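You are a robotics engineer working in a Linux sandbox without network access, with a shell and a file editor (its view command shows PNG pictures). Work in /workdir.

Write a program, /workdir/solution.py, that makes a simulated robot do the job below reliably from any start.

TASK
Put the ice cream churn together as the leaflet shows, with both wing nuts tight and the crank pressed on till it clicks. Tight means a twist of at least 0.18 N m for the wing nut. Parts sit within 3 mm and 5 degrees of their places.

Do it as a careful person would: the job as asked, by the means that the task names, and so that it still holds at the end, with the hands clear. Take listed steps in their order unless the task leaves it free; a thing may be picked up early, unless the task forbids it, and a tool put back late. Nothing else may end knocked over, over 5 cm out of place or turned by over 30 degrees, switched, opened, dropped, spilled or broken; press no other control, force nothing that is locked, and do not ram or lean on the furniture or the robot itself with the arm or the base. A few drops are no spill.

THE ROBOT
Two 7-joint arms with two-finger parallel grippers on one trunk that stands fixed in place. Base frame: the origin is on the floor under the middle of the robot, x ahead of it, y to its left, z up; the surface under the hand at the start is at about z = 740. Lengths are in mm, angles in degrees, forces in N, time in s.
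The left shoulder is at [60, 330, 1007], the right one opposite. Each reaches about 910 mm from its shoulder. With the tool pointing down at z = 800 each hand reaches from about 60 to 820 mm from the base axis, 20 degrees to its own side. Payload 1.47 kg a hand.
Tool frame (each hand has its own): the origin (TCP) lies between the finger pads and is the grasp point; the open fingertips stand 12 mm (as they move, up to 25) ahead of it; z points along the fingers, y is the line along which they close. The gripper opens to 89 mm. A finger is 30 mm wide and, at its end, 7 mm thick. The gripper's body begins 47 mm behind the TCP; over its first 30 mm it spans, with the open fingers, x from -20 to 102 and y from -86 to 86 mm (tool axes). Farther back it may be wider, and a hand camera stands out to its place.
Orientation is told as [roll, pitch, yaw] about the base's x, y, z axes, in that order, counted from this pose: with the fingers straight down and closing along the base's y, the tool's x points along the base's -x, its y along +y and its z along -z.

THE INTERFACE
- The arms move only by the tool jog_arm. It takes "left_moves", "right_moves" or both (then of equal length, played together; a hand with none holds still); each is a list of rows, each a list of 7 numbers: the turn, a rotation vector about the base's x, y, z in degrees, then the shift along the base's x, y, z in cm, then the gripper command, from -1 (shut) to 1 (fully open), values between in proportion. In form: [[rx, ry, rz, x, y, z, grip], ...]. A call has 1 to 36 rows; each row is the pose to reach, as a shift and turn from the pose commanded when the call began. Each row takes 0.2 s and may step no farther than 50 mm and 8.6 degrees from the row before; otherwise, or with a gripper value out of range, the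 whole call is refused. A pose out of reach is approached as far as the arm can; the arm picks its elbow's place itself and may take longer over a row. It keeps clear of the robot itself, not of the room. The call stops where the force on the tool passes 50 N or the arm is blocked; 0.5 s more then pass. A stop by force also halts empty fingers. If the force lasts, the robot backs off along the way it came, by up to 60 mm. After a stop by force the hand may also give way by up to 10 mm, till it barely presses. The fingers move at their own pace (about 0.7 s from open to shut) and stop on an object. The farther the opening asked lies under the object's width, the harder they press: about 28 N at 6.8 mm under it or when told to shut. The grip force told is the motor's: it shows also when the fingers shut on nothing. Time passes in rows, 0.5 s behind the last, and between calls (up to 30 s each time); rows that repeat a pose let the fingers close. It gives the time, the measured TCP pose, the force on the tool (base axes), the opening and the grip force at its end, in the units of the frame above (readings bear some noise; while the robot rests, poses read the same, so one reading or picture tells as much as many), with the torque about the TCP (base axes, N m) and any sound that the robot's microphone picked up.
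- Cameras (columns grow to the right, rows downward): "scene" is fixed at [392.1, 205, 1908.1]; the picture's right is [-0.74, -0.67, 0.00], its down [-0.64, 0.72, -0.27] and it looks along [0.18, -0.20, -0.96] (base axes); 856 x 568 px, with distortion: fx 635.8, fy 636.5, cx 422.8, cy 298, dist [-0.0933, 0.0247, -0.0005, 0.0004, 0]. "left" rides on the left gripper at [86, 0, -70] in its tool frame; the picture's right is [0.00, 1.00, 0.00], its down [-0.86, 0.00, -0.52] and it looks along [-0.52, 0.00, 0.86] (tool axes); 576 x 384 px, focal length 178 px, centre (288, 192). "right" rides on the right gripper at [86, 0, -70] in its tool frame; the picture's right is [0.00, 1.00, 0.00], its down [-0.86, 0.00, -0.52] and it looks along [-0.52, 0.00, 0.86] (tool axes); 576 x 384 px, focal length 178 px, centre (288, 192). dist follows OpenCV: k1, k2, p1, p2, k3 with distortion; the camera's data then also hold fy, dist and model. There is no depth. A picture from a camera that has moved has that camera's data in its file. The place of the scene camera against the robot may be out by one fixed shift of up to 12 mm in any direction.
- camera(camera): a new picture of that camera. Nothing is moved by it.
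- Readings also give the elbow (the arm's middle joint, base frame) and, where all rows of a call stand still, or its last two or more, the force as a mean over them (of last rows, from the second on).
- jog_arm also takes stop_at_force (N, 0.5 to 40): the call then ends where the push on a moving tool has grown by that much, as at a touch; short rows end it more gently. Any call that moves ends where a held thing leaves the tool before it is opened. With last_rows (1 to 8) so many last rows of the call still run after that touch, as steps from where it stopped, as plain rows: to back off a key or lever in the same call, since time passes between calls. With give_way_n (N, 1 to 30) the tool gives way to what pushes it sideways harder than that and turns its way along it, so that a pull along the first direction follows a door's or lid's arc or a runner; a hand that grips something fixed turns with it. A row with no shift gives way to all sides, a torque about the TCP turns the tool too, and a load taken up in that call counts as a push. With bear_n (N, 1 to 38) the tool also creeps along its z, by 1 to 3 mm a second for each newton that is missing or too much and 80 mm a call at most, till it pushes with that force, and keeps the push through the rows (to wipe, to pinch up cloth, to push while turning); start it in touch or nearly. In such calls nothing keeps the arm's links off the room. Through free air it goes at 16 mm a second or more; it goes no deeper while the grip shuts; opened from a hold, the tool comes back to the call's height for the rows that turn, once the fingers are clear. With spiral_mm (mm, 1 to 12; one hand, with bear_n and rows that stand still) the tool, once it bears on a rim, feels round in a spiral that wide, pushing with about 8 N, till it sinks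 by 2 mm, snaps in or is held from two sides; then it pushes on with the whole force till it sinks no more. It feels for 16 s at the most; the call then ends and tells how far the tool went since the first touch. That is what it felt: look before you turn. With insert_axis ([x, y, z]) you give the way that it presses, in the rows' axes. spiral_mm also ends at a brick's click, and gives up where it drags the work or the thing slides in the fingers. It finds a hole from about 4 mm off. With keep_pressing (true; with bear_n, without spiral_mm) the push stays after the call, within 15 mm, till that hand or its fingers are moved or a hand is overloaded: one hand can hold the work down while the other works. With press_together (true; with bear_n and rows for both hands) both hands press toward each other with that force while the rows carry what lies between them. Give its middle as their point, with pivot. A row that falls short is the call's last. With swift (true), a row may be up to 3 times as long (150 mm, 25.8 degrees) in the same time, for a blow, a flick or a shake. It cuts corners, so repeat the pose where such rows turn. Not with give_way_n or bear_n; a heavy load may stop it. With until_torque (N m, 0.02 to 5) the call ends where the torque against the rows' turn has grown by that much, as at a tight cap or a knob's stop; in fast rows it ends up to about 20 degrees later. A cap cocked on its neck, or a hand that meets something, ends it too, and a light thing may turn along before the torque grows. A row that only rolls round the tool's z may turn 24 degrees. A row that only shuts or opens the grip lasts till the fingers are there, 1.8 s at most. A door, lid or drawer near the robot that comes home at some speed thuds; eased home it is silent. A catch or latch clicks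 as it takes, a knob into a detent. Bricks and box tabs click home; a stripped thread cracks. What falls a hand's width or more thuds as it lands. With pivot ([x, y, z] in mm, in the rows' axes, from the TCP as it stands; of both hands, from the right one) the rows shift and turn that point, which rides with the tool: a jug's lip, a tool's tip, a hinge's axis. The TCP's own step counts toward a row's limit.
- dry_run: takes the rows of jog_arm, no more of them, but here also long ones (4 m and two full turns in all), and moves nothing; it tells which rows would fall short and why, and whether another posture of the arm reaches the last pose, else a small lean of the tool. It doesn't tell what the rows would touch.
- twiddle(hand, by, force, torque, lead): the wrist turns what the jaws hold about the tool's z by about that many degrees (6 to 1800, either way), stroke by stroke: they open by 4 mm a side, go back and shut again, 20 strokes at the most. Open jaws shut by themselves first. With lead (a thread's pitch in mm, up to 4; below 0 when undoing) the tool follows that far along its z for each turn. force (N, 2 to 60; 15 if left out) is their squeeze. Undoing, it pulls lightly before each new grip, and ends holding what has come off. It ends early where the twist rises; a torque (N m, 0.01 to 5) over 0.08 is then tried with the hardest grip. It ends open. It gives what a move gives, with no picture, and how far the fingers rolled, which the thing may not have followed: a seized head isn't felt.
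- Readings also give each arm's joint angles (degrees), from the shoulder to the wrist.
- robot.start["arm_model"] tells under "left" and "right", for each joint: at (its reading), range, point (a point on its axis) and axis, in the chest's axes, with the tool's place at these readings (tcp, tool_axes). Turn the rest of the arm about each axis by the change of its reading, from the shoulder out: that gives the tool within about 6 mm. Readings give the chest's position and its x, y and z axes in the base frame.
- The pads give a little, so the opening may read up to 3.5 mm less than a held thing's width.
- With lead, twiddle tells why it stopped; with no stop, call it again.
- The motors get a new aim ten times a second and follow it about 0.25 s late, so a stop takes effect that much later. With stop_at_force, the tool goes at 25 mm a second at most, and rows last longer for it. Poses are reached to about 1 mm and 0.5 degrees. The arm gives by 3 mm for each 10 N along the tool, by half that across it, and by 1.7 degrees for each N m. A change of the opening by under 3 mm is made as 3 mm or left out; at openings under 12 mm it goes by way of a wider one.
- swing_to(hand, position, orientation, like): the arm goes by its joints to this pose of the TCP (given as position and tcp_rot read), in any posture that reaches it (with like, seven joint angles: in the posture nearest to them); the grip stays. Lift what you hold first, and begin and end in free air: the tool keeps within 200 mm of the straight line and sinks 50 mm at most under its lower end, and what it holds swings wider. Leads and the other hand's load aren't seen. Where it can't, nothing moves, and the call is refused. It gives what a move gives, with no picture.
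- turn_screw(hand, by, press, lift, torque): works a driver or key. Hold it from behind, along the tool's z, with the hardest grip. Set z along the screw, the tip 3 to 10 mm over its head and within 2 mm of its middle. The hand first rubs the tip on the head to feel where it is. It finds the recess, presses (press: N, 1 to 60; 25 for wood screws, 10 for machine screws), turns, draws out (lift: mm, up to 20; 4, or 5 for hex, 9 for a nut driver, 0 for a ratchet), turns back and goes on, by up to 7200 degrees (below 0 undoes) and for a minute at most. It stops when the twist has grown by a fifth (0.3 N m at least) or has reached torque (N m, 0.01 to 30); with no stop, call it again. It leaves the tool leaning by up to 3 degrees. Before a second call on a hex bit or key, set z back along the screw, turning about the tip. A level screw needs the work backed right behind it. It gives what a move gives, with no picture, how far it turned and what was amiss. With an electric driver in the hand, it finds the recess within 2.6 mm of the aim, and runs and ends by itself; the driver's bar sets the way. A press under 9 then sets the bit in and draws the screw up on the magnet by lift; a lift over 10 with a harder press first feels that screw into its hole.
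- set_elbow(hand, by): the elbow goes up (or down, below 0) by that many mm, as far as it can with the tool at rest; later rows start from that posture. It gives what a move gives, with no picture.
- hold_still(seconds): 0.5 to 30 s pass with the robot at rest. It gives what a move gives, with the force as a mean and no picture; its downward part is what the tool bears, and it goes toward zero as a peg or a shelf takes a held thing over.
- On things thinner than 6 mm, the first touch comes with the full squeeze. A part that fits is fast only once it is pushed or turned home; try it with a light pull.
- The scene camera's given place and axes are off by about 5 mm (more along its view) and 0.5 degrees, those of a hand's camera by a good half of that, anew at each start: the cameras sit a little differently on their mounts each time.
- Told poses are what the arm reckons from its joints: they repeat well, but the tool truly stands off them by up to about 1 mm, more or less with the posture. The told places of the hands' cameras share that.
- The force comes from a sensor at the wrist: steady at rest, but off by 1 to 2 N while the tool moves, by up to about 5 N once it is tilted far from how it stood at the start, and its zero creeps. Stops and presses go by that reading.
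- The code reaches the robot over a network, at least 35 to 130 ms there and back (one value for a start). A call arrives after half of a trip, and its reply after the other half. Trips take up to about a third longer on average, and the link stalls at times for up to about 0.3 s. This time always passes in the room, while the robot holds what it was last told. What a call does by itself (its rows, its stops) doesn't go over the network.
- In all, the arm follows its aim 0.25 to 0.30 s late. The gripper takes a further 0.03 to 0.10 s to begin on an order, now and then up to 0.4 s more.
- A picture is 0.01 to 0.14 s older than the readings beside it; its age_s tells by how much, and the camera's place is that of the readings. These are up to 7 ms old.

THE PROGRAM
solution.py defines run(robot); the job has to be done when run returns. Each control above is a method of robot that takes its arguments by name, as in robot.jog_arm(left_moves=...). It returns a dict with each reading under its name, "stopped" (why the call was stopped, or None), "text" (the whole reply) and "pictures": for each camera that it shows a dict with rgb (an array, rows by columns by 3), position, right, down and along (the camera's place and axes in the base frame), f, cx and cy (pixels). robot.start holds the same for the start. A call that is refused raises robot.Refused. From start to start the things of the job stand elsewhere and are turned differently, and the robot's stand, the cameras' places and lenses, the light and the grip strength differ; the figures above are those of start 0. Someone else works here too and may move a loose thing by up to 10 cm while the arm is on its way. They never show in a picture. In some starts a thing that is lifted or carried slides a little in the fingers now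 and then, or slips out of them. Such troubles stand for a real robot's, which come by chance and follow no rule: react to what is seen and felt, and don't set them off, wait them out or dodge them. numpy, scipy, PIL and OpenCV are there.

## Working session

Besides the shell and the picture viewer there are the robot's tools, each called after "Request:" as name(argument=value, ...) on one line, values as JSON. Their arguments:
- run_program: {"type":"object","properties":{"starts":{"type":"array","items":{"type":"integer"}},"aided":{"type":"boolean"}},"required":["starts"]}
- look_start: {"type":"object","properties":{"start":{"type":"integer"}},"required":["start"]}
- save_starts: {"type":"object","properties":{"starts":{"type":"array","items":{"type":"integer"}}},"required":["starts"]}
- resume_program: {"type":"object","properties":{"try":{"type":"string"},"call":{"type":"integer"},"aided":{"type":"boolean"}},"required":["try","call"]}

Start 0 reads:
t: 0.0
left_position: [446.2, 672.6, 1006.3]
left_tcp_rot: [0.0, 0.0, 0.0]
left_wrist_force: [0.0, 0.0, 0.0]
left_moment: [0.0, 0.0, 0.0]
left_opening: 88.9
left_gripper_force: 0.0
left_joint angles: [-24.0, 8.1, -18.9, 101.1, 2.7, 71.3, 136.5]
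left_elbow: [136.1, 381.8, 1289.8]
right_position: [575.1, -332.8, 1030.0]
right_tcp_rot: [0.0, 0.0, 0.0]
right_wrist_force: [0.0, 0.0, 0.0]
right_moment: [0.0, 0.0, 0.0]
right_opening: 88.9
right_gripper_force: 0.0
right_joint angles: [112.2, -40.7, -87.0, 95.4, -40.7, 87.8, -152.0]
right_elbow: [180.0, -484.8, 1230.9]
chest position: [0.0, -0.1, 1007.0]
chest axes: [[1.0, 0.0, 0.0], [0.0, 1.0, 0.0], [0.0, 0.0, 1.0]]
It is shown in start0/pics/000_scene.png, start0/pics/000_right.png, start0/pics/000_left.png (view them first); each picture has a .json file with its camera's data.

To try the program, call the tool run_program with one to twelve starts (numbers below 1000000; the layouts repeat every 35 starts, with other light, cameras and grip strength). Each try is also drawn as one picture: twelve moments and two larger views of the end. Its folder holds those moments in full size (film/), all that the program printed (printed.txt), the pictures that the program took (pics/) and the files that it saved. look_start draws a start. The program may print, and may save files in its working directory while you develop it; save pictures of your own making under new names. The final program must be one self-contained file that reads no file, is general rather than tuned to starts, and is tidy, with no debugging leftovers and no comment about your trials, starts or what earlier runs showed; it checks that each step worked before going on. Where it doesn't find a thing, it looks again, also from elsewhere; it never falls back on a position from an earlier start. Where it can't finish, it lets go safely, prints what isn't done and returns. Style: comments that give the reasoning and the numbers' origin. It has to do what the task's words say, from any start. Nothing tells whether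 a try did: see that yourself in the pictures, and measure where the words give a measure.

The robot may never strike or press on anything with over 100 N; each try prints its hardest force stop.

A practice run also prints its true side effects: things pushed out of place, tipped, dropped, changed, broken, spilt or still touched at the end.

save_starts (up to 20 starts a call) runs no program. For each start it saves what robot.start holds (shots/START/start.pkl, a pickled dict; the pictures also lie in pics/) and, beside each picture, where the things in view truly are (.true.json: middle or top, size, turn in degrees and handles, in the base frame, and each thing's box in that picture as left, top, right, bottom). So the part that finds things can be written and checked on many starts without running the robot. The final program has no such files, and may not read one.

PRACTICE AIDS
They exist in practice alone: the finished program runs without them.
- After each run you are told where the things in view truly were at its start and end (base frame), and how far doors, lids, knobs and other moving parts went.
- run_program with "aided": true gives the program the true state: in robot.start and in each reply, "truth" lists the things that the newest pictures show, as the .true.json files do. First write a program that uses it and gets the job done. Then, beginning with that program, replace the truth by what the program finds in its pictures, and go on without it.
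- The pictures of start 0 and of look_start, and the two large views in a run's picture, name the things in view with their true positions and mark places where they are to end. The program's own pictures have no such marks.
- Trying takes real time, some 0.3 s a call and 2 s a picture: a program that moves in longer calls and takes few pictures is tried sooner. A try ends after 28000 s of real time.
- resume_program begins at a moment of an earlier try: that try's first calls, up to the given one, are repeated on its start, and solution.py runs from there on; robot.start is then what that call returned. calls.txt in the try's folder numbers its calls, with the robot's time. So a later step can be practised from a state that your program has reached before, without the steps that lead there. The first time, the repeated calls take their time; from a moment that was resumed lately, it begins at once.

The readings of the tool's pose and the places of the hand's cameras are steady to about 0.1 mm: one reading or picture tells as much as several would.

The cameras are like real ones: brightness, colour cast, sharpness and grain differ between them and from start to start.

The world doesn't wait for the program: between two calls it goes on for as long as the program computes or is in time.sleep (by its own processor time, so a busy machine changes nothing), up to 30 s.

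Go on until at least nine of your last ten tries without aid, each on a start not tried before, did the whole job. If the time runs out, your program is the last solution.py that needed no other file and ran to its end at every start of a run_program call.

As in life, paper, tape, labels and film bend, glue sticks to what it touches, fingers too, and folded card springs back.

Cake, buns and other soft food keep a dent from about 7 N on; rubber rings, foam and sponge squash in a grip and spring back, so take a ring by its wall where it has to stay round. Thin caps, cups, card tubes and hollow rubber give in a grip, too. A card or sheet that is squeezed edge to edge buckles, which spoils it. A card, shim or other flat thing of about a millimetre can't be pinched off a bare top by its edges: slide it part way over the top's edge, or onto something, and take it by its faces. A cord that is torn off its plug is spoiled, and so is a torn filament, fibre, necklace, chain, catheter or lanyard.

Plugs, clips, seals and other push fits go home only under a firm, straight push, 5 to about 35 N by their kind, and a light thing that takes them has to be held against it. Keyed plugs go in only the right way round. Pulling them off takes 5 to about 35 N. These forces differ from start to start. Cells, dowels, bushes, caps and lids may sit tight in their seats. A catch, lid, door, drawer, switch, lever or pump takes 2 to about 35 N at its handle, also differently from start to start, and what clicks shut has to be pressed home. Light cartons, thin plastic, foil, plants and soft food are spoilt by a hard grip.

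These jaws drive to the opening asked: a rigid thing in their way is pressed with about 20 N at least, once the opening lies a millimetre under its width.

```bash
cd /workdir; ls -laR . | head -50; cat start0/pics/*.json; nproc; free -g
```

```text
.:
total 16
drwxr-xr-x  4 agent agent 4096 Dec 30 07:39 .
drwxr-xr-x 22 root  root  4096 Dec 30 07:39 ..
drwxr-xr-x  2 agent agent 4096 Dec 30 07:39 pics
drwxr-xr-x  3 agent agent 4096 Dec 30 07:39 start0

./pics:
total 8
drwxr-xr-x 2 agent agent 4096 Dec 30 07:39 .
drwxr-xr-x 4 agent agent 4096 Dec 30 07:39 ..

./start0:
total 12
drwxr-xr-x 3 agent agent 4096 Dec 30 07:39 .
drwxr-xr-x 4 agent agent 4096 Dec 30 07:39 ..
drwxr-xr-x 2 agent agent 4096 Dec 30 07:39 pics

./start0/pics:
total 1372
drwxr-xr-x 2 agent agent   4096 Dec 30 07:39 .
drwxr-xr-x 3 agent agent   4096 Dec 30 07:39 ..
-rw-r--r-- 1 agent agent    191 Jan  1  1970 000_left.json
-rw-r--r-- 1 agent agent 261317 Jan  1  1970 000_left.png
-rw-r--r-- 1 agent agent    195 Jan  1  1970 000_right.json
-rw-r--r-- 1 agent agent 355819 Jan  1  1970 000_right.png
-rw-r--r-- 1 agent agent    275 Jan  1  1970 000_scene.json
-rw-r--r-- 1 agent agent 765115 Jan  1  1970 000_scene.png
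{"position": [360.2, 671.6, 1076.1], "right": [0.0, 1.0, -0.0011], "down": [0.8567, 0.0006, 0.5158], "along": [0.5158, -0.0009, -0.8567], "f": 178.4, "cx": 288.0, "cy": 192.0, "age_s": 0.037}{"position": [489.7, -332.3, 1101.6], "right": [0.0005, 1.0, -0.0012], "down": [0.8559, 0.0002, 0.5172], "along": [0.5172, -0.0013, -0.8559], "f": 178.4, "cx": 288.0, "cy": 192.0, "age_s": 0.031}{"position": [392.1, 205.0, 1908.1], "right": [-0.7433, -0.669, 0.0], "down": [-0.6443, 0.7159, -0.2689], "along": [0.1799, -0.1998, -0.9632], "f": 635.8, "cx": 422.8, "cy": 298.0, "fy": 636.5, "dist": [-0.0933, 0.0247, -0.0005, 0.0004, 0], "model": "radial", "age_s": 0.093}2
               total        used        free      shared  buff/cache   available
Mem:               3           0           3           0           0           3
Swap:              0           0           0
```

View /workdir/start0/pics/000_scene.png

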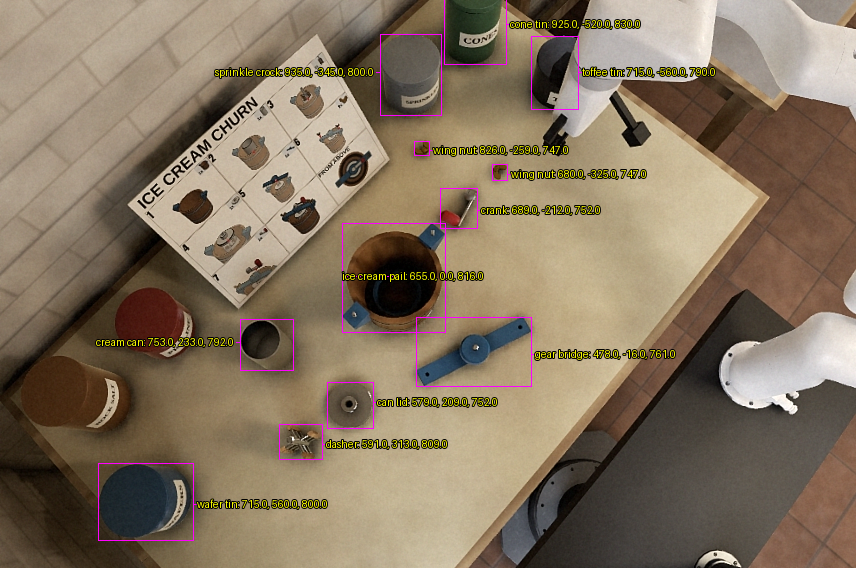

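View /workdir/start0/pics/000_right.png

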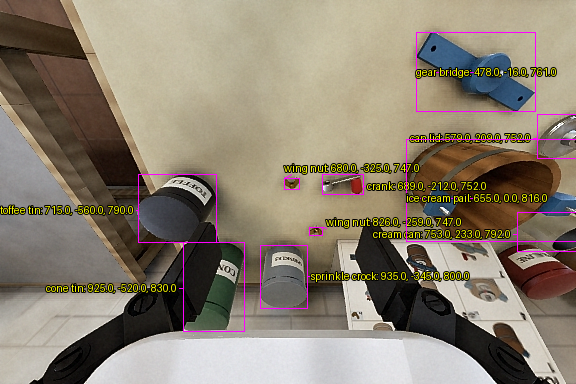

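View /workdir/start0/pics/000_left.png

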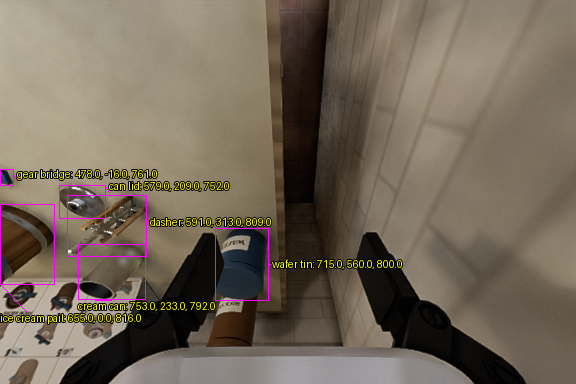

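Request:
save_starts(starts=[0,1,2,3,4,5,6,7,8,9,10,11,12,13,14,15,16,17,18,19])

```text
shots/0: start.pkl, pics/000_scene.true.json, pics/000_right.true.json, pics/000_left.true.json
shots/1: start.pkl, pics/000_scene.true.json, pics/000_right.true.json, pics/000_left.true.json
shots/2: start.pkl, pics/000_scene.true.json, pics/000_right.true.json, pics/000_left.true.json
shots/3: start.pkl, pics/000_scene.true.json, pics/000_right.true.json, pics/000_left.true.json
shots/4: start.pkl, pics/000_scene.true.json, pics/000_right.true.json, pics/000_left.true.json
shots/5: start.pkl, pics/000_scene.true.json, pics/000_right.true.json, pics/000_left.true.json
shots/6: start.pkl, pics/000_scene.true.json, pics/000_right.true.json, pics/000_left.true.json
shots/7: start.pkl, pics/000_scene.true.json, pics/000_right.true.json, pics/000_left.true.json
shots/8: start.pkl, pics/000_scene.true.json, pics/000_right.true.json, pics/000_left.true.json
shots/9: start.pkl, pics/000_scene.true.json, pics/000_right.true.json, pics/000_left.true.json
shots/10: start.pkl, pics/000_scene.true.json, pics/000_right.true.json, pics/000_left.true.json
shots/11: start.pkl, pics/000_scene.true.json, pics/000_right.true.json, pics/000_left.true.json
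shots/12: start.pkl, pics/000_scene.true.json, pics/000_right.true.json, pics/000_left.true.json
shots/13: start.pkl, pics/000_scene.true.json, pics/000_right.true.json, pics/000_left.true.json
shots/14: start.pkl, pics/000_scene.true.json, pics/000_right.true.json, pics/000_left.true.json
shots/15: start.pkl, pics/000_scene.true.json, pics/000_right.true.json, pics/000_left.true.json
shots/16: start.pkl, pics/000_scene.true.json, pics/000_right.true.json, pics/000_left.true.json
shots/17: start.pkl, pics/000_scene.true.json, pics/000_right.true.json, pics/000_left.true.json
shots/18: start.pkl, pics/000_scene.true.json, pics/000_right.true.json, pics/000_left.true.json
shots/19: start.pkl, pics/000_scene.true.json, pics/000_right.true.json, pics/000_left.true.json
```

```bash
cd /workdir; ls -R shots | head -30; cat shots/0/pics/*scene.true.json; python3 -c "
import pickle
d=pickle.load(open('shots/0/start.pkl','rb'))
for k,v in d.items():
    if k!='pictures': print(k,v)
"; python3 -V; pip list 2>/dev/null
```

```text
shots:
0
1
10
11
12
13
14
15
16
17
18
19
2
3
4
5
6
7
8
9

shots/0:
pics
start.pkl

shots/0/pics:
000_left.json
000_left.png
000_left.true.json
{"time_s": 0.0, "things": [{"name": "cream can", "centre": [753.0, 233.0, 792.0], "size": [72.0, 72.0, 105.0], "yaw": -37.0, "tilt": 0, "foot_top_z": [740.0, 845.0], "box": [240, 319, 293, 370]}, {"name": "dasher", "centre": [591.0, 313.0, 809.0], "size": [62.0, 62.0, 138.0], "yaw": 73.0, "tilt": 0, "foot_top_z": [740.0, 878.0], "box": [279, 424, 322, 459]}, {"name": "can lid", "centre": [579.0, 209.0, 752.0], "size": [82.0, 82.0, 25.0], "yaw": 76.0, "tilt": 0, "foot_top_z": [740.0, 765.0], "box": [327, 382, 373, 428]}, {"name": "gear bridge", "centre": [478.0, -16.0, 761.0], "size": [224.0, 54.0, 42.0], "yaw": 69.0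, "tilt": 0, "foot_top_z": [740.0, 782.0], "box": [416, 317, 531, 386]}, {"name": "wing nut", "centre": [680.0, -325.0, 747.0], "size": [34.0, 14.0, 22.0], "yaw": -80.0, "tilt": 90, "foot_top_z": [740.0, 754.0], "box": [492, 164, 507, 180]}, {"name": "wing nut", "centre": [826.0, -259.0, 747.0], "size": [34.0, 14.0, 22.0], "yaw": 85.0, "tilt": 90, "foot_top_z": [740.0, 754.0], "box": [414, 141, 429, 155]}, {"name": "crank", "centre": [689.0, -212.0, 752.0], "size": [86.0, 24.0, 44.0], "yaw": 106.0, "tilt": 88, "foot_top_z": [738.0, 766.0], "box": [440, 188, 477, 228]}, {"name": "wafer tin", "centre": [715.0, 560.0, 800.0], "size": [116.0, 116.0, 120.0], "yaw": -62.0, "tilt": 0, "foot_top_z": [740.0, 860.0], "box": [98, 463, 193, 540]}, {"name": "toffee tin", "centre": [715.0, -560.0, 790.0], "size": [116.0, 116.0, 100.0], "yaw": -118.0, "tilt": 0, "foot_top_z": [740.0, 840.0], "box": [531, 36, 578, 109]}, {"name": "ice cream pail", "centre": [655.0, 0.0, 816.0], "size": [224.0, 164.0, 152.0], "yaw": -90.0, "tilt": 0, "foot_top_z": [740.0, 891.0], "box": [342, 223, 445, 332]}, {"name": "sprinkle crock", "centre": [935.0, -345.0, 800.0], "size": [116.0, 116.0, 120.0], "yaw": -107.0, "tilt": 0, "foot_top_z": [740.0, 860.0], "box": [380, 34, 441, 115]}, {"name": "cone tin", "centre": [925.0, -520.0, 830.0], "size": [116.0, 116.0, 180.0], "yaw": -116.0, "tilt": 0, "foot_top_z": [740.0, 920.0], "box": [444, -13, 506, 64]}]}stopped None
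text t: 0.0
left_position: [446.2, 672.6, 1006.3]
left_tcp_rot: [0.0, 0.0, 0.0]
left_wrist_force: [0.0, 0.0, 0.0]
left_moment: [0.0, 0.0, 0.0]
left_opening: 88.9
left_gripper_force: 0.0
left_joint angles: [-24.0, 8.1, -18.9, 101.1, 2.7, 71.3, 136.5]
left_elbow: [136.1, 381.8, 1289.8]
right_position: [575.1, -332.8, 1030.0]
right_tcp_rot: [0.0, 0.0, 0.0]
right_wrist_force: [0.0, 0.0, 0.0]
right_moment: [0.0, 0.0, 0.0]
right_opening: 88.9
right_gripper_force: 0.0
right_joint angles: [112.2, -40.7, -87.0, 95.4, -40.7, 87.8, -152.0]
right_elbow: [180.0, -484.8, 1230.9]
chest position: [0.0, -0.1, 1007.0]
chest axes: [[1.0, 0.0, 0.0], [0.0, 1.0, 0.0], [0.0, 0.0, 1.0]]
t 0.0
left_position [446.2, 672.6, 1006.3]
left_tcp_rot [0.0, 0.0, 0.0]
left_wrist_force [0.0, 0.0, 0.0]
left_moment [0.0, 0.0, 0.0]
left_opening 88.9
left_gripper_force 0.0
left_joint angles [-24.0, 8.1, -18.9, 101.1, 2.7, 71.3, 136.5]
left_elbow [136.1, 381.8, 1289.8]
right_position [575.1, -332.8, 1030.0]
right_tcp_rot [0.0, 0.0, 0.0]
right_wrist_force [0.0, 0.0, 0.0]
right_moment [0.0, 0.0, 0.0]
right_opening 88.9
right_gripper_force 0.0
right_joint angles [112.2, -40.7, -87.0, 95.4, -40.7, 87.8, -152.0]
right_elbow [180.0, -484.8, 1230.9]
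chest position [0.0, -0.1, 1007.0]
chest axes [[1.0, 0.0, 0.0], [0.0, 1.0, 0.0], [0.0, 0.0, 1.0]]
arm_model {'left': {'at': [-23.97, 8.1, -18.86, 101.13, 2.72, 71.26, 136.48], 'range': [[-175.0, 175.0], [-116.0, 118.0], [-175.0, 175.0], [-3.0, 181.0], [-175.0, 175.0], [-95.0, 178.0], [-175.0, 175.0]], 'point': [[60.0, 330.0, 0.0], [60.0, 330.0, 0.0], [97.7, 346.8, 290.1], [135.8, 382.3, 283.1], [391.4, 620.1, 246.1], [391.4, 620.1, 246.1], [446.5, 672.5, 149.1]], 'axis': [[0.0, 0.0, -1.0], [-0.4063, 0.9138, 0.0], [-0.1288, -0.0573, -0.99], [-0.6769, 0.7346, 0.0456], [-0.6862, -0.6523, 0.3219], [-0.6888, 0.7249, 0.0006], [0.0008, 0.0, 1.0]], 'slides': [False, False, False, False, False, False, False], 'tcp': [446.3, 672.5, -0.7], 'tool_axes': [[-1.0, -0.0003, 0.0008], [-0.0003, 1.0, 0.0], [-0.0008, 0.0, -1.0]]}, 'right': {'at': [112.19, -40.73, -87.01, 95.39, -40.73, 87.83, -152.03], 'range': [[-175.0, 175.0], [-116.0, 118.0], [-175.0, 175.0], [-3.0, 181.0], [-175.0, 175.0], [-95.0, 178.0], [-175.0, 175.0]], 'point': [[60.0, -330.0, 0.0], [60.0, -330.0, 0.0], [132.2, -507.0, 222.0], [180.0, -485.3, 223.8], [507.9, -368.4, 269.8], [507.9, -368.4, 269.8], [575.1, -332.8, 172.8]], 'axis': [[0.0, 0.0, 1.0], [-0.9259, -0.3777, 0.0], [0.2464, -0.6042, 0.7577], [-0.3341, 0.681, 0.6517], [0.8826, 0.4687, -0.0373], [-0.4691, 0.8832, -0.0006], [0.0008, -0.0002, -1.0]], 'slides': [False, False, False, False, False, False, False], 'tcp': [575.2, -332.8, 23.0], 'tool_axes': [[-1.0, -0.0001, -0.0008], [-0.0001, 1.0, -0.0002], [0.0008, -0.0002, -1.0]]}}
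Python 3.13.15
```

Request:
save_starts(starts=[20,21,22,23,24,25,26,27,28,29,30,31,32,33,34,35,36,37,38,39])

```text
shots/20: start.pkl, pics/000_scene.true.json, pics/000_right.true.json, pics/000_left.true.json
shots/21: start.pkl, pics/000_scene.true.json, pics/000_right.true.json, pics/000_left.true.json
shots/22: start.pkl, pics/000_scene.true.json, pics/000_right.true.json, pics/000_left.true.json
shots/23: start.pkl, pics/000_scene.true.json, pics/000_right.true.json, pics/000_left.true.json
shots/24: start.pkl, pics/000_scene.true.json, pics/000_right.true.json, pics/000_left.true.json
shots/25: start.pkl, pics/000_scene.true.json, pics/000_right.true.json, pics/000_left.true.json
shots/26: start.pkl, pics/000_scene.true.json, pics/000_right.true.json, pics/000_left.true.json
shots/27: start.pkl, pics/000_scene.true.json, pics/000_right.true.json, pics/000_left.true.json
shots/28: start.pkl, pics/000_scene.true.json, pics/000_right.true.json, pics/000_left.true.json
shots/29: start.pkl, pics/000_scene.true.json, pics/000_right.true.json, pics/000_left.true.json
shots/30: start.pkl, pics/000_scene.true.json, pics/000_right.true.json, pics/000_left.true.json
shots/31: start.pkl, pics/000_scene.true.json, pics/000_right.true.json, pics/000_left.true.json
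shots/32: start.pkl, pics/000_scene.true.json, pics/000_right.true.json, pics/000_left.true.json
shots/33: start.pkl, pics/000_scene.true.json, pics/000_right.true.json, pics/000_left.true.json
shots/34: start.pkl, pics/000_scene.true.json, pics/000_right.true.json, pics/000_left.true.json
shots/35: start.pkl, pics/000_scene.true.json, pics/000_right.true.json, pics/000_left.true.json
shots/36: start.pkl, pics/000_scene.true.json, pics/000_right.true.json, pics/000_left.true.json
shots/37: start.pkl, pics/000_scene.true.json, pics/000_right.true.json, pics/000_left.true.json
shots/38: start.pkl, pics/000_scene.true.json, pics/000_right.true.json, pics/000_left.true.json
shots/39: start.pkl, pics/000_scene.true.json, pics/000_right.true.json, pics/000_left.true.json
```

```bash
cd /workdir; python3 -c "
import json,pickle,numpy as np
for s in range(40):
    d=pickle.load(open(f'shots/{s}/start.pkl','rb'))
    T={}
    for c in ['scene','left','right']:
        for t in json.load(open(f'shots/{s}/pics/000_{c}.true.json'))['things']:
            T[(t['name'],tuple(t['centre']))]=t
    sc=d['pictures']['scene']
    print(s,d['left_position'],d['right_position'],d['chest position'],sc['position'],sc['rgb'].shape,sc['f'])
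    for k in sorted(T):
        t=T[k]
        if 'tin' in t['name'] or 'crock' in t['name']: continue
        print('    ',t['name'],t['centre'],t['size'],t['yaw'],t['tilt'],t['foot_top_z'], {k:v for k,v in t.items() if k not in ('name','centre','size','yaw','tilt','foot_top_z','box')})
" > layouts.txt; head -120 layouts.txt; python3 -c "import cv2,scipy,numpy,PIL;print(cv2.__version__,scipy.__version__,numpy.__version__,PIL.__version__)"; python3 -c "import matplotlib"; python3 -c "import torch"; python3 -c "import sklearn"; which gcc g++ cc
```

```text
0 [446.2, 672.6, 1006.3] [575.1, -332.8, 1030.0] [0.0, -0.1, 1007.0] [ 392.1  205.  1908.1] (568, 856, 3) 635.8
     can lid [579.0, 209.0, 752.0] [82.0, 82.0, 25.0] 76.0 0 [740.0, 765.0] {}
     crank [689.0, -212.0, 752.0] [86.0, 24.0, 44.0] 106.0 88 [738.0, 766.0] {}
     cream can [753.0, 233.0, 792.0] [72.0, 72.0, 105.0] -37.0 0 [740.0, 845.0] {}
     dasher [591.0, 313.0, 809.0] [62.0, 62.0, 138.0] 73.0 0 [740.0, 878.0] {}
     gear bridge [478.0, -16.0, 761.0] [224.0, 54.0, 42.0] 69.0 0 [740.0, 782.0] {}
     ice cream pail [655.0, 0.0, 816.0] [224.0, 164.0, 152.0] -90.0 0 [740.0, 891.0] {}
     wing nut [680.0, -325.0, 747.0] [34.0, 14.0, 22.0] -80.0 90 [740.0, 754.0] {}
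     wing nut [826.0, -259.0, 747.0] [34.0, 14.0, 22.0] 85.0 90 [740.0, 754.0] {}
1 [456.0, 79.4, 1030.8] [378.3, -266.3, 1123.5] [0.2, -0.1, 1007.0] [ 418.7 -190.1 1806. ] (568, 856, 3) 588.5
     can lid [482.0, -165.0, 752.0] [82.0, 82.0, 25.0] 3.0 0 [740.0, 765.0] {}
     crank [592.0, -262.0, 752.0] [86.0, 24.0, 44.0] -18.0 88 [738.0, 766.0] {}
     cream can [736.0, 109.0, 792.0] [72.0, 72.0, 105.0] 33.0 0 [740.0, 845.0] {}
     dasher [505.0, 118.0, 809.0] [62.0, 62.0, 138.0] 49.0 0 [740.0, 878.0] {}
     gear bridge [692.0, -387.0, 761.0] [224.0, 54.0, 42.0] -90.0 0 [740.0, 782.0] {}
     ice cream pail [655.0, -100.0, 816.0] [224.0, 164.0, 152.0] -90.0 0 [740.0, 891.0] {}
     wing nut [461.0, -1.0, 747.0] [34.0, 14.0, 22.0] -6.0 90 [740.0, 754.0] {}
     wing nut [612.0, -428.0, 747.0] [34.0, 14.0, 22.0] -23.0 90 [740.0, 754.0] {}
2 [438.4, 148.2, 1039.3] [333.3, -622.7, 1057.6] [-0.0, 0.1, 1007.0] [ 349.3 -156.8 1907. ] (568, 856, 3) 622.7
     can lid [633.0, 253.0, 752.0] [82.0, 82.0, 25.0] 144.0 0 [740.0, 765.0] {}
     crank [757.0, -362.0, 752.0] [86.0, 24.0, 44.0] -91.0 88 [738.0, 766.0] {}
     cream can [559.0, 86.0, 792.0] [72.0, 72.0, 105.0] 49.0 0 [740.0, 845.0] {}
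     dasher [380.0, 177.0, 809.0] [62.0, 62.0, 138.0] 44.0 0 [740.0, 878.0] {}
     gear bridge [605.0, -358.0, 761.0] [224.0, 54.0, 42.0] -121.0 0 [740.0, 782.0] {}
     ice cream pail [605.0, -100.0, 816.0] [224.0, 164.0, 152.0] -90.0 0 [740.0, 891.0] {}
     wing nut [435.0, -72.0, 747.0] [34.0, 14.0, 22.0] -66.0 90 [740.0, 754.0] {}
     wing nut [764.0, -28.0, 747.0] [34.0, 14.0, 22.0] 41.0 90 [740.0, 754.0] {}
3 [381.3, 88.9, 1100.7] [328.3, -213.1, 1136.9] [0.1, -0.0, 1007.0] [ 229.8  -48.8 1851. ] (568, 856, 3) 686.1
     can lid [613.0, 159.0, 752.0] [82.0, 82.0, 25.0] 155.0 0 [740.0, 765.0] {}
     crank [670.0, -277.0, 752.0] [86.0, 24.0, 44.0] 27.0 88 [738.0, 766.0] {}
     cream can [505.0, -25.0, 792.0] [72.0, 72.0, 105.0] 39.0 0 [740.0, 845.0] {}
     dasher [760.0, 277.0, 809.0] [62.0, 62.0, 138.0] 164.0 0 [740.0, 878.0] {}
     gear bridge [734.0, -447.0, 761.0] [224.0, 54.0, 42.0] -76.0 0 [740.0, 782.0] {}
     wing nut [464.0, -238.0, 747.0] [34.0, 14.0, 22.0] 44.0 90 [740.0, 754.0] {}
     wing nut [468.0, -172.0, 747.0] [34.0, 14.0, 22.0] -164.0 90 [740.0, 754.0] {}
4 [463.1, 653.0, 1047.9] [391.9, -246.1, 1114.1] [-0.1, -0.3, 1007.0] [ 232.2  152.4 1942.3] (568, 856, 3) 680.0
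     can lid [492.0, 208.0, 752.0] [82.0, 82.0, 25.0] 128.0 0 [740.0, 765.0] {}
     crank [491.0, -359.0, 752.0] [86.0, 24.0, 44.0] -132.0 88 [738.0, 766.0] {}
     cream can [711.0, 125.0, 792.0] [72.0, 72.0, 105.0] -100.0 0 [740.0, 845.0] {}
     dasher [706.0, 283.0, 809.0] [62.0, 62.0, 138.0] 108.0 0 [740.0, 878.0] {}
     gear bridge [652.0, -324.0, 761.0] [224.0, 54.0, 42.0] -64.0 0 [740.0, 782.0] {}
     wing nut [410.0, -114.0, 747.0] [34.0, 14.0, 22.0] 122.0 90 [740.0, 754.0] {}
     wing nut [760.0, -295.0, 747.0] [34.0, 14.0, 22.0] 94.0 90 [740.0, 754.0] {}
5 [353.0, 169.4, 1125.3] [375.5, -111.9, 1110.6] [0.1, -0.1, 1006.9] [ 353.8   -7.4 1841.4] (568, 856, 3) 535.6
     can lid [585.0, 217.0, 752.0] [82.0, 82.0, 25.0] -130.0 0 [740.0, 765.0] {}
     crank [358.0, -105.0, 752.0] [86.0, 24.0, 44.0] 24.0 88 [738.0, 766.0] {}
     cream can [457.0, 288.0, 792.0] [72.0, 72.0, 105.0] 31.0 0 [740.0, 845.0] {}
     dasher [537.0, 412.0, 809.0] [62.0, 62.0, 138.0] 15.0 0 [740.0, 878.0] {}
     gear bridge [714.0, -254.0, 761.0] [224.0, 54.0, 42.0] -65.0 0 [740.0, 782.0] {}
     ice cream pail [605.0, 0.0, 816.0] [224.0, 164.0, 152.0] -90.0 0 [740.0, 891.0] {}
     wing nut [458.0, -336.0, 747.0] [34.0, 14.0, 22.0] -79.0 90 [740.0, 754.0] {}
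     wing nut [543.0, -375.0, 747.0] [34.0, 14.0, 22.0] 45.0 90 [740.0, 754.0] {}
6 [556.8, 361.5, 1033.8] [431.8, -166.5, 1063.7] [0.2, -0.1, 1007.0] [ 334.2  -35.9 1850. ] (568, 856, 3) 672.6
     can lid [354.0, 297.0, 752.0] [82.0, 82.0, 25.0] 178.0 0 [740.0, 765.0] {}
     crank [752.0, -195.0, 752.0] [86.0, 24.0, 44.0] 128.0 88 [738.0, 766.0] {}
     cream can [590.0, 273.0, 792.0] [72.0, 72.0, 105.0] -12.0 0 [740.0, 845.0] {}
     dasher [666.0, 421.0, 809.0] [62.0, 62.0, 138.0] 15.0 0 [740.0, 878.0] {}
     gear bridge [522.0, -246.0, 761.0] [224.0, 54.0, 42.0] 57.0 0 [740.0, 782.0] {}
     ice cream pail [605.0, 100.0, 816.0] [224.0, 164.0, 152.0] -90.0 0 [740.0, 891.0] {}
     wing nut [395.0, 29.0, 747.0] [34.0, 14.0, 22.0] 147.0 90 [740.0, 754.0] {}
     wing nut [749.0, -111.0, 747.0] [34.0, 14.0, 22.0] 10.0 90 [740.0, 754.0] {}
7 [368.0, 134.0, 1120.5] [361.5, -149.0, 1084.1] [0.1, 0.1, 1007.2] [ 445.   -93.5 1794.4] (568, 856, 3) 557.1
     can lid [758.0, 152.0, 752.0] [82.0, 82.0, 25.0] -8.0 0 [740.0, 765.0] {}
     crank [796.0, -117.0, 752.0] [86.0, 24.0, 44.0] -95.0 88 [738.0, 766.0] {}
     cream can [538.0, 189.0, 792.0] [72.0, 72.0, 105.0] -35.0 0 [740.0, 845.0] {}
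     dasher [452.0, -100.0, 809.0] [62.0, 62.0, 138.0] 64.0 0 [740.0, 878.0] {}
     gear bridge [695.0, -318.0, 761.0] [224.0, 54.0, 42.0] 179.0 0 [740.0, 782.0] {}
     ice cream pail [655.0, -100.0, 816.0] [224.0, 164.0, 152.0] -90.0 0 [740.0, 891.0] {}
     wing nut [531.0, -114.0, 747.0] [34.0, 14.0, 22.0] 58.0 90 [740.0, 754.0] {}
     wing nut [667.0, -428.0, 747.0] [34.0, 14.0, 22.0] -34.0 90 [740.0, 754.0] {}
8 [373.2, 119.0, 1068.8] [413.2, -208.2, 1069.0] [0.2, -0.0, 1007.0] [ 329.1  -79.8 1817.1] (568, 856, 3) 525.7
     can lid [487.0, 2.0, 752.0] [82.0, 82.0, 25.0] 176.0 0 [740.0, 765.0] {}
     crank [420.0, -176.0, 752.0] [86.0, 24.0, 44.0] 118.0 88 [738.0, 766.0] {}
     cream can [506.0, 183.0, 792.0] [72.0, 72.0, 105.0] -167.0 0 [740.0, 845.0] {}
     dasher [608.0, 34.0, 809.0] [62.0, 62.0, 138.0] 94.0 0 [740.0, 878.0] {}
     gear bridge [750.0, -405.0, 761.0] [224.0, 54.0, 42.0] 96.0 0 [740.0, 782.0] {}
     ice cream pail [655.0, -150.0, 816.0] [224.0, 164.0, 152.0] -90.0 0 [740.0, 891.0] {}
     wing nut [460.0, -78.0, 747.0] [34.0, 14.0, 22.0] -44.0 90 [740.0, 754.0] {}
     wing nut [521.0, -222.0, 747.0] [34.0, 14.0, 22.0] 48.0 90 [740.0, 754.0] {}
9 [436.3, 151.7, 1046.9] [342.1, -190.5, 1114.5] [0.1, -0.0, 1007.0] [ 387.2  108.5 1767.8] (568, 856, 3) 636.8
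     can lid [515.0, 28.0, 752.0] [82.0, 82.0, 25.0] 75.0 0 [740.0, 765.0] {}
     crank [516.0, -176.0, 752.0] [86.0, 24.0, 44.0] 92.0 88 [738.0, 766.0] {}
     cream can [627.0, 149.0, 792.0] [72.0, 72.0, 105.0] -166.0 0 [740.0, 845.0] {}
     dasher [797.0, 157.0, 809.0] [62.0, 62.0, 138.0] 54.0 0 [740.0, 878.0] {}
     gear bridge [737.0, -312.0, 761.0] [224.0, 54.0, 42.0] -81.0 0 [740.0, 782.0] {}
     ice cream pail [705.0, -50.0, 816.0] [224.0, 164.0, 152.0] -90.0 0 [740.0, 891.0] {}
     wing nut [450.0, -209.0, 747.0] [34.0, 14.0, 22.0] 142.0 90 [740.0, 754.0] {}
     wing nut [581.0, -116.0, 747.0] [34.0, 14.0, 22.0] -121.0 90 [740.0, 754.0] {}
10 [419.2, 196.8, 1037.4] [384.0, -565.6, 1119.0] [0.1, -0.0, 1007.2] [ 165.5  290.4 2201.3] (568, 856, 3) 718.9
     can lid [712.0, 280.0, 752.0] [82.0, 82.0, 25.0] -109.0 0 [740.0, 765.0] {}
     crank [332.0, -75.0, 752.0] [86.0, 24.0, 44.0] -52.0 88 [738.0, 766.0] {}
     cream can [440.0, 123.0, 792.0] [72.0, 72.0, 105.0] -173.0 0 [740.0, 845.0] {}
     dasher [552.0, 420.0, 809.0] [62.0, 62.0, 138.0] -143.0 0 [740.0, 878.0] {}
     gear bridge [631.0, -195.0, 761.0] [224.0, 54.0, 42.0] -97.0 0 [740.0, 782.0] {}
     ice cream pail [605.0, 100.0, 816.0] [224.0, 164.0, 152.0] -90.0 0 [740.0, 891.0] {}
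     wing nut [457.0, -8.0, 747.0] [34.0, 14.0, 22.0] -113.0 90 [740.0, 754.0] {}
     wing nut [723.0, -80.0, 747.0] [34.0, 14.0, 22.0] -12.0 90 [740.0, 754.0] {}
11 [366.7, 136.6, 1125.1] [414.7, -206.1, 1053.3] [0.1, 0.0, 1007.0] [ 342.7   43.3 1813.6] (568, 856, 3) 527.4
     can lid [610.0, 188.0, 752.0] [82.0, 82.0, 25.0] -23.0 0 [740.0, 765.0] {}
     crank [738.0, -128.0, 752.0] [86.0, 24.0, 44.0] -107.0 88 [738.0, 766.0] {}
     cream can [380.0, 23.0, 792.0] [72.0, 72.0, 105.0] 168.0 0 [740.0, 845.0] {}
     dasher [752.0, 106.0, 809.0] [62.0, 62.0, 138.0] 147.0 0 [740.0, 878.0] {}
     gear bridge [690.0, -399.0, 761.0] [224.0, 54.0, 42.0] 108.0 0 [740.0, 782.0] {}
     ice cream pail [605.0, -100.0, 816.0] [224.0, 164.0, 152.0] -90.0 0 [740.0, 891.0] {}
     wing nut [410.0, -155.0, 747.0] [34.0, 14.0, 22.0] -78.0 90 [740.0, 754.0] {}
     wing nut [543.0, -277.0, 747.0] [34.0, 14.0, 22.0] 105.0 90 [740.0, 754.0] {}
12 [362.5, 147.8, 1132.6] [431.5, -167.5, 1054.0] [0.2, -0.0, 1007.0] [ 331.6   63.4 1839.4] (568, 856, 3) 668.4
     can lid [593.0, 189.0, 752.0] [82.0, 82.0, 25.0] 72.0 0 [740.0, 765.0] {}
     crank [547.0, -222.0, 752.0] [86.0, 24.0, 44.0] -141.0 88 [738.0, 766.0] {}
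     cream can [750.0, 197.0, 792.0] [72.0, 72.0, 105.0] -100.0 0 [740.0, 845.0] {}
     dasher [594.0, 419.0, 809.0] [62.0, 62.0, 138.0] 156.0 0 [740.0, 878.0] {}
     gear bridge [778.0, -304.0, 761.0] [224.0, 54.0, 42.0] -3.0 0 [740.0, 782.0] {}
     ice cream pail [705.0, 0.0, 816.0] [224.0, 164.0, 152.0] -90.0 0 [740.0, 891.0] {}
     wing nut [499.0, 23.0, 747.0] [34.0, 14.0, 22.0] -85.0 90 [740.0, 754.0] {}
     wing nut [573.0, -93.0, 747.0] [34.0, 14.0, 22.0] -166.0 90 [740.0, 754.0] {}
13 [346.7, 609.8, 1113.1] [442.1, -136.8, 1028.0] [0.1, -0.1, 1006.9] [ 124.  -260.5 2187.6] (568, 856, 3) 718.9
     can lid [442.0, 190.0, 752.0] [82.0, 82.0, 25.0] -130.0 0 [740.0, 765.0] {}
     crank [641.0, -372.0, 752.0] [86.0, 24.0, 44.0] 90.0 88 [738.0, 766.0] {}
     cream can [728.0, 194.0, 792.0] [72.0, 72.0, 105.0] 52.0 0 [740.0, 845.0] {}
     dasher [723.0, 345.0, 809.0] [62.0, 62.0, 138.0] 113.0 0 [740.0, 878.0] {}
4.12.0 1.16.1 2.3.5 12.3.0Traceback (most recent call last):
  File "<string>", line 1, in <module>
    import matplotlib
ModuleNotFoundError: No module named 'matplotlib'
Traceback (most recent call last):
  File "<string>", line 1, in <module>
    import torch
ModuleNotFoundError: No module named 'torch'
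Traceback (most recent call last):
  File "<string>", line 1, in <module>
    import sklearn
ModuleNotFoundError: No module named 'sklearn'
which: no gcc in (/usr/local/sbin:/usr/local/bin:/usr/sbin:/usr/bin:/sbin:/bin)
which: no g++ in (/usr/local/sbin:/usr/local/bin:/usr/sbin:/usr/bin:/sbin:/bin)
which: no cc in (/usr/local/sbin:/usr/local/bin:/usr/sbin:/usr/bin:/sbin:/bin)
```

```bash
cd /workdir; sed -n 120,400p layouts.txt | cut -c1-110 | sed 's/ {}//; s/\.0//g' | awk '/^[0-9]/{print; next} {printf "%s |", gensub(/\[[0-9]+, [0-9]+, [0-9]+\] (-?[0-9]+) ([0-9]+) \[.*/,"\\1 \\2",1)} /^$/{print}' | sed 's/  */ /g' | cut -c1-700; cat shots/3/pics/000_scene.true.json | head -c 3000
```

```text
 dasher [723, 345, 809] 113 0 | gear bridge [463, -207, 761] 116 0 | ice cream pail [655, 0, 816] -90 0 | wing nut [479, 48, 747] 108 90 | wing nut [785, -158, 747] 49 90 |14 [436.1, 154.7, 1058.4] [340.9, -192.7, 1118.9] [0.1, -0.1, 1007.2] [ 341.6 144.6 1784.2] (568, 856, 3) 688
 can lid [445, -27, 752] -70 0 | crank [607, -221, 752] 137 88 | cream can [677, 237, 792] 93 0 | dasher [547, 302, 809] -26 0 | gear bridge [741, -232, 761] -86 0 | ice cream pail [605, 50, 816] -90 0 | wing nut [494, -125, 747] 137 90 | wing nut [561, -306, 747] 89 90 |15 [317.1, 637, 1118.6] [444, -131.5, 1053.3] [-0.1, -0, 1007.1] [ 395.3 -183. 1904. ] (568, 856, 3) 46
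 can lid [567, -167, 752] 125 0 | crank [792, 74, 752] 83 88 | cream can [679, 406, 792] 171 0 | dasher [624, 314, 809] -10 0 | gear bridge [733, -207, 761] 99 0 | ice cream pail [655, 50, 816] -90 0 | wing nut [530, 21, 747] 100 90 | wing nut [538, -348, 747] -54 90 |16 [433.7, 161.5, 1058.6] [352.8, -603, 1080.9] [-0, 0.2, 1007] [ 187.5 -249.3 1860.1] (568, 856, 3) 660
 can lid [481, 36, 752] 57 0 | crank [563, -215, 752] -178 88 | cream can [456, 164, 792] 50 0 | dasher [796, 250, 809] -81 0 | gear bridge [777, -188, 761] -86 0 | ice cream pail [655, 100, 816] -90 0 | wing nut [529, -83, 747] 0 90 | wing nut [619, -105, 747] 82 90 |17 [355.9, 599.7, 1101.1] [427.7, -177.3, 1048.9] [0.2, 0, 1007.1] [ 250. 115.3 1883.5] (568, 856, 3) 631.
 can lid [492, 163, 752] -149 0 | crank [802, -168, 752] 75 88 | cream can [760, 210, 792] 133 0 | dasher [715, 321, 809] 164 0 | gear bridge [631, -273, 761] -120 0 | ice cream pail [655, 0, 816] -90 0 | wing nut [383, -251, 747] -139 90 | wing nut [487, -124, 747] -40 90 |18 [436.4, 154.1, 1062] [410.8, -212.2, 1095.4] [-0, -0.1, 1007] [ 219.4 150.2 2172.4] (568, 856, 3) 68
 can lid [374, 137, 752] 52 0 | crank [465, -153, 752] 82 88 | cream can [751, 217, 792] 76 0 | dasher [659, 393, 809] -179 0 | gear bridge [740, -260, 761] -97 0 | ice cream pail [655, 0, 816] -90 0 | wing nut [542, -68, 747] 80 90 | wing nut [612, -306, 747] -150 90 |19 [427.2, 176.3, 1040.5] [358.3, -157.5, 1091.5] [-0, -0.1, 1007.1] [ 375.9 -73.3 1831.1] (568, 856, 3) 64
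 can lid [573, 169, 752] -168 0 | crank [597, -247, 752] -115 88 | cream can [629, 301, 792] 26 0 | dasher [500, -11, 809] -73 0 | gear bridge [702, -347, 761] -87 0 | ice cream pail [655, -50, 816] -90 0 | wing nut [448, -153, 747] 78 90 | wing nut [500, -424, 747] -96 90 |20 [377.1, 268.3, 1103.3] [375.7, -109.5, 1089.3] [0.1, -0.1, 1006.9] [ 363. 27.7 1832.9] (568, 856, 3) 595
 can lid [606, 423, 752] 86 0 | crank [781, 12, 752] 79 88 | cream can [460, 62, 792] 126 0 | dasher [749, 253, 809] 17 0 | gear bridge [741, -220, 761] -84 0 | ice cream pail [655, 50, 816] -90 0 | wing nut [433, -76, 747] -123 90 | wing nut [567, -163, 747] 13 90 |21 [432.2, 165.7, 1053.5] [403, -228.3, 1077.8] [0.1, -0.1, 1007.1] [ 275.2 62.1 1822.5] (568, 856, 3) 597
 can lid [552, 122, 752] 92 0 | crank [592, -393, 752] -145 88 | cream can [746, -53, 792] 93 0 | dasher [686, 308, 809] 51 0 | gear bridge [721, -348, 761] -69 0 | ice cream pail [605, -50, 816] -90 0 | wing nut [422, 12, 747] -20 90 | wing nut [534, -254, 747] 38 90 |22 [345.7, 183.5, 1130.5] [451, -103.6, 1049.9] [0.1, -0, 1007] [ 203.1 21.2 1781.7] (568, 856, 3) 577
 can lid [590, 125, 752] -174 0 | crank [396, -34, 752] 17 88 | cream can [668, 255, 792] 66 0 | dasher [550, 287, 809] 41 0 | gear bridge [481, -336, 761] 159 0 | ice cream pail [605, -50, 816] -90 0 | wing nut [378, 76, 747] 95 90 | wing nut [483, 72, 747] 102 90 |23 [318.1, 37.4, 1135.9] [405.1, -348.1, 1032.2] [-0, 0.2, 1007.1] [ 353.4 -134.7 1878.9] (568, 856, 3) 535.
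 can lid [388, 6, 752] -159 0 | crank [469, -332, 752] -102 88 | cream can [775, 129, 792] -61 0 | dasher [461, 230, 809] 115 0 | gear bridge [778, -427, 761] 89 0 | ice cream pail [655, -100, 816] -90 0 | wing nut [629, -295, 747] 61 90 | wing nut [673, -448, 747] 106 90 |24 [411.7, 210.2, 1067.8] [385.8, -68.6, 1062.8] [-0, -0.1, 1007.1] [ 396.8 -252. 1766.7] (568, 856, 3) 608
 can lid [446, 267, 752] -103 0 | crank [525, -206, 752] -25 88 | cream can [629, 270, 792] 14 0 | dasher [492, 409, 809] -35 0 | gear bridge [710, -225, 761] 117 0 | ice cream pail [605, 50, 816] -90 0 | wing nut [460, -15, 747] -34 90 | wing nut [734, -19, 747] -154 90 |25 [450.1, 258.4, 1051] [421.5, -190.7, 1039.8] [-0.1, -0, 1006.9] [ 341.7 86.5 1829.5] (568, 856, 3) 58
 can lid [399, 40, 752] 76 0 | crank [541, -223, 752] 138 88 | cream can [453, 247, 792] -88 0 | dasher [693, 409, 809] -117 0 | gear bridge [644, -155, 761] -85 0 | ice cream pail [605, 100, 816] -90 0 | wing nut [530, -63, 747] 145 90 | wing nut [720, -60, 747] -166 90 |26 [357.9, 159.3, 1110.4] [361.4, -149.4, 1134.4] [-0, -0, 1006.9] [ 312.6 116. 1768.6] (568, 856, 3) 65
 can lid [548, 232, 752] -144 0 | crank [433, -60, 752] -48 88 | cream can [682, 217, 792] 168 0 | dasher [487, 82, 809] 8 0 | gear bridge [759, -308, 761] -108 0 | wing nut [397, -197, 747] 128 90 | wing nut [579, -235, 747] 11 90 |27 [367.2, 136.2, 1134.7] [344.5, -612, 1108.6] [0, 0, 1007] [ 233.5 -384.2 1853.8] (568, 856, 3) 687.
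 can lid [436, -8, 752] 132 0 | crank [679, -142, 752] 167 88 | cream can [575, 233, 792] -75 0 | dasher [510, 347, 809] -130 0 | gear bridge [593, -312, 761] 165 0 | wing nut [635, -223, 747] -34 90 | wing nut [804, -225, 747] -66 90 |28 [362.5, 149.3, 1096.5] [360.7, -152.9, 1134.9] [0.1, 0, 1007.1] [ -24.1 68.3 2050.1] (568, 856, 3) 718.
 can lid [367, 124, 752] -142 0 | crank [611, -124, 752] -77 88 | cream can [440, -48, 792] -105 0 | dasher [393, 299, 809] 130 0 | gear bridge [550, -349, 761] 168 0 | ice cream pail [605, 50, 816] -90 0 | wing nut [476, 181, 747] -31 90 | wing nut [500, -143, 747] -32 90 |29 [458.6, 657.8, 1059.5] [419.2, -196.1, 1035.8] [-0.2, -0.1, 1006.9] [ 143. 291.6 1941.8] (568, 856, 3) 71
 can lid [475, 169, 752] -5 0 | crank [419, -151, 752] 147 88 | cream can [676, 77, 792] 27 0 | dasher [676, 196, 809] -77 0 | gear bridge [726, -397, 761] 96 0 | ice cream pail [605, -100, 816] -90 0 | wing nut [500, -259, 747] 133 90 | wing nut [734, -177, 747] -131 90 |30 [373, 119.1, 1126.9] [554, -345.2, 1036.3] [-0, 0.1, 1007.1] [ 230.6 -61.4 2128.3] (568, 856, 3) 718
 can lid [457, 52, 752] -174 0 | crank [493, -175, 752] 166 88 | cream can [667, 140, 792] -112 0 | dasher [608, 313, 809] 122 0 | gear bridge [669, -350, 761] 150 0 | ice cream pail [655, -50, 816] -90 0 | wing nut [504, -340, 747] 137 90 | wing nut [513, -49, 747] -138 90 |31 [416.7, 297.4, 1026.8] [408.3, -527.3, 1063.5] [0, 0, 1006.9] [ 157.8 -228.2 1920.5] (568, 856, 3) 594.
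 can lid [704, 424, 752] 150 0 | crank [546, -145, 752] -59 88 | cream can [564, 420, 792] -134 0 | dasher [387, 127, 809] 163 0 | gear bridge [700, -171, 761] -79 0 | ice cream pail [605, 100, 816] -90 0 | wing nut [374, -119, 747] -146 90 | wing nut [600, -48, 747] 159 90 |32 [408.2, 218.2, 1075.3] [372, -122.2, 1100.9] [-0, -0, 1007] [ 286.1 -532.6 1655.6] (568, 856, 3) 65
 can lid [413, -20, 752] 104 0 | crank [649, -109, 752] 145 88 | cream can [596, 299, 792] -166 0 | dasher [728, 426, 809] -47 0 | gear bridge [646, -310, 761] -180 0 | ice cream pail [605, 50, 816] -90 0 | wing nut [544, -166, 747] 88 90 | wing nut [568, 203, 747] 24 90 |33 [396.7, 547.1, 1095.1] [384.6, -256.4, 1103.6] [0, -0.1, 1007.1] [ 289.1 359. 1843.7] (568, 856, 3) 718
 can lid [430, 49, 752] 6 0 | crank [431, -334, 752] -22 88 | cream can [673, 105, 792] -30 0 | dasher [668, 291, 809] 25 0 | gear bridge [609, -352, 761] 90 0 | ice cream pail [605, -100, 816] -90 0 | wing nut [474, -188, 747] 118 90 | wing nut [772, -264, 747] 11 90 |34 [360.1, 154.6, 1093.1] [376.3, -112.2, 1078.4] [-0.2, 0.1, 1007] [ 391.2 438.1 1797. ] (568, 856, 3) 642
 can lid [547, 278, 752] 98 0 | crank [615, -97, 752] 89 88 | cream can [510, 64, 792] -88 0 | dasher [834, 467, 809] 110 0 | gear bridge [791, -150, 761] -85 0 | wing nut [551, -214, 747] 76 90 | wing nut [690, -53, 747] 157 90 |35 [439.3, 143.3, 1051.2] [346.1, -610.1, 1087.7] [0.1, 0, 1007] [ 330. -899.6 1515.9] (568, 856, 3) 718.
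 can lid [579, 209, 752] 76 0 | crank [689, -212, 752] 106 88 | cream can [753, 233, 792] -37 0 | dasher [591, 313, 809] 73 0 | gear bridge [478, -16, 761] 69 0 | ice cream pail [655, 0, 816] -90 0 | wing nut [680, -325, 747] -80 90 | wing nut [826, -259, 747] 85 90 |36 [455.1, 86.4, 1045.1] [391.1, -246.6, 1102.6] [-0.1, 0.1, 1007] [ 415.4 -450.1 1758.6] (568, 856, 3) 585.
 can lid [482, -165, 752] 3 0 | crank [592, -262, 752] -18 88 | cream can [736, 109, 792] 33 0 | dasher [505, 118, 809] 49 0 | gear bridge [692, -387, 761] -90 0 | ice cream pail [655, -100, 816] -90 0 | wing nut [461, -1, 747] -6 90 | wing nut [612, -428, 747] -23 90 |37 [363.4, 146.1, 1091.3] [429.7, -172.4, 1057.8] [-0.2, -0.1, 1007] [ 227.6 -323. 2149. ] (568, 856, 3) 71
 can lid [633, 253, 752] 144 0 | crank [757, -362, 752] -91 88 | cream can [559, 86, 792] 49 0 | dasher [380, 177, 809] 44 0 | gear bridge [605, -358, 761] -121 0 | ice cream pail [605, -100, 816] -90 0 | wing nut [435, -72, 747] -66 90 | wing nut [764, -28, 747] 41 90 |38 [382.3, 85, 1127.3] [386.1, -255.1, 1059.7] [-0, -0.1, 1007] [ 270.9 -88.7 1865.8] (568, 856, 3) 663
 can lid [613, 159, 752] 155 0 | crank [670, -277, 752] 27 88 | cream can [505, -25, 792] 39 0 | dasher [760, 277, 809] 164 0 | gear bridge [734, -447, 761] -76 0 | ice cream pail [655, -100, 816] -90 0 | wing nut [464, -238, 747] 44 90 | wing nut [468, -172, 747] -164 90 |39 [426.6, 179.8, 1036.7] [331.6, -623.6, 1043.3] [0, 0.1, 1006.9] [ 220.2 -371.3 1843.9] (568, 856, 3) 542.
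 can lid [492, 208, 752] 128 0 | crank [491, -359, 752] -132 88 | cream can [711, 125, 792] -100 0 | dasher [706, 283, 809] 108 0 | gear bridge [652, -324, 761] -64 0 | ice cream pail [655, -50, 816] -90 0 | wing nut [410, -114, 747] 122 90 | wing nut [760, -295, 747] 94 90 |
{"time_s": 0.0, "things": [{"name": "cream can", "centre": [505.0, -25.0, 792.0], "size": [72.0, 72.0, 105.0], "yaw": 39.0, "tilt": 0, "foot_top_z": [740.0, 845.0], "box": [372, 297, 419, 357]}, {"name": "dasher", "centre": [760.0, 277.0, 809.0], "size": [62.0, 62.0, 138.0], "yaw": 164.0, "tilt": 0, "foot_top_z": [740.0, 878.0], "box": [187, 172, 237, 226]}, {"name": "can lid", "centre": [613.0, 159.0, 752.0], "size": [82.0, 82.0, 25.0], "yaw": 155.0, "tilt": 0, "foot_top_z": [740.0, 765.0], "box": [265, 259, 310, 306]}, {"name": "gear bridge", "centre": [734.0, -447.0, 761.0], "size": [224.0, 54.0, 42.0], "yaw": -76.0, "tilt": 0, "foot_top_z": [740.0, 782.0], "box": [563, 167, 685, 221]}, {"name": "wing nut", "centre": [468.0, -172.0, 747.0], "size": [34.0, 14.0, 22.0], "yaw": -164.0, "tilt": 90, "foot_top_z": [740.0, 754.0], "box": [478, 340, 495, 362]}, {"name": "wing nut", "centre": [464.0, -238.0, 747.0], "size": [34.0, 14.0, 22.0], "yaw": 44.0, "tilt": 90, "foot_top_z": [740.0, 754.0], "box": [520, 339, 539, 358]}, {"name": "crank", "centre": [670.0, -277.0, 752.0], "size": [86.0, 24.0, 44.0], "yaw": 27.0, "tilt": 88, "foot_top_z": [738.0, 766.0], "box": [513, 207, 548, 258]}]}
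```

```bash
cd /workdir; mkdir -p v; python3 -c "
import cv2,numpy as np
for k in range(2):
    ims=[cv2.resize(cv2.imread(f'shots/{s}/pics/000_scene.png'),(642,426),interpolation=cv2.INTER_AREA) for s in range(1+k*9,10+k*9)]
    cv2.imwrite(f'v/m{k}.png',np.vstack([np.hstack(ims[i*3:i*3+3]) for i in range(3)]))
im=cv2.imread('shots/0/pics/000_scene.png')
cv2.imwrite('v/leaf.png',cv2.resize(im[20:320,110:410],None,fx=4,fy=4,interpolation=cv2.INTER_CUBIC))
"
```

```text
(no output)
```

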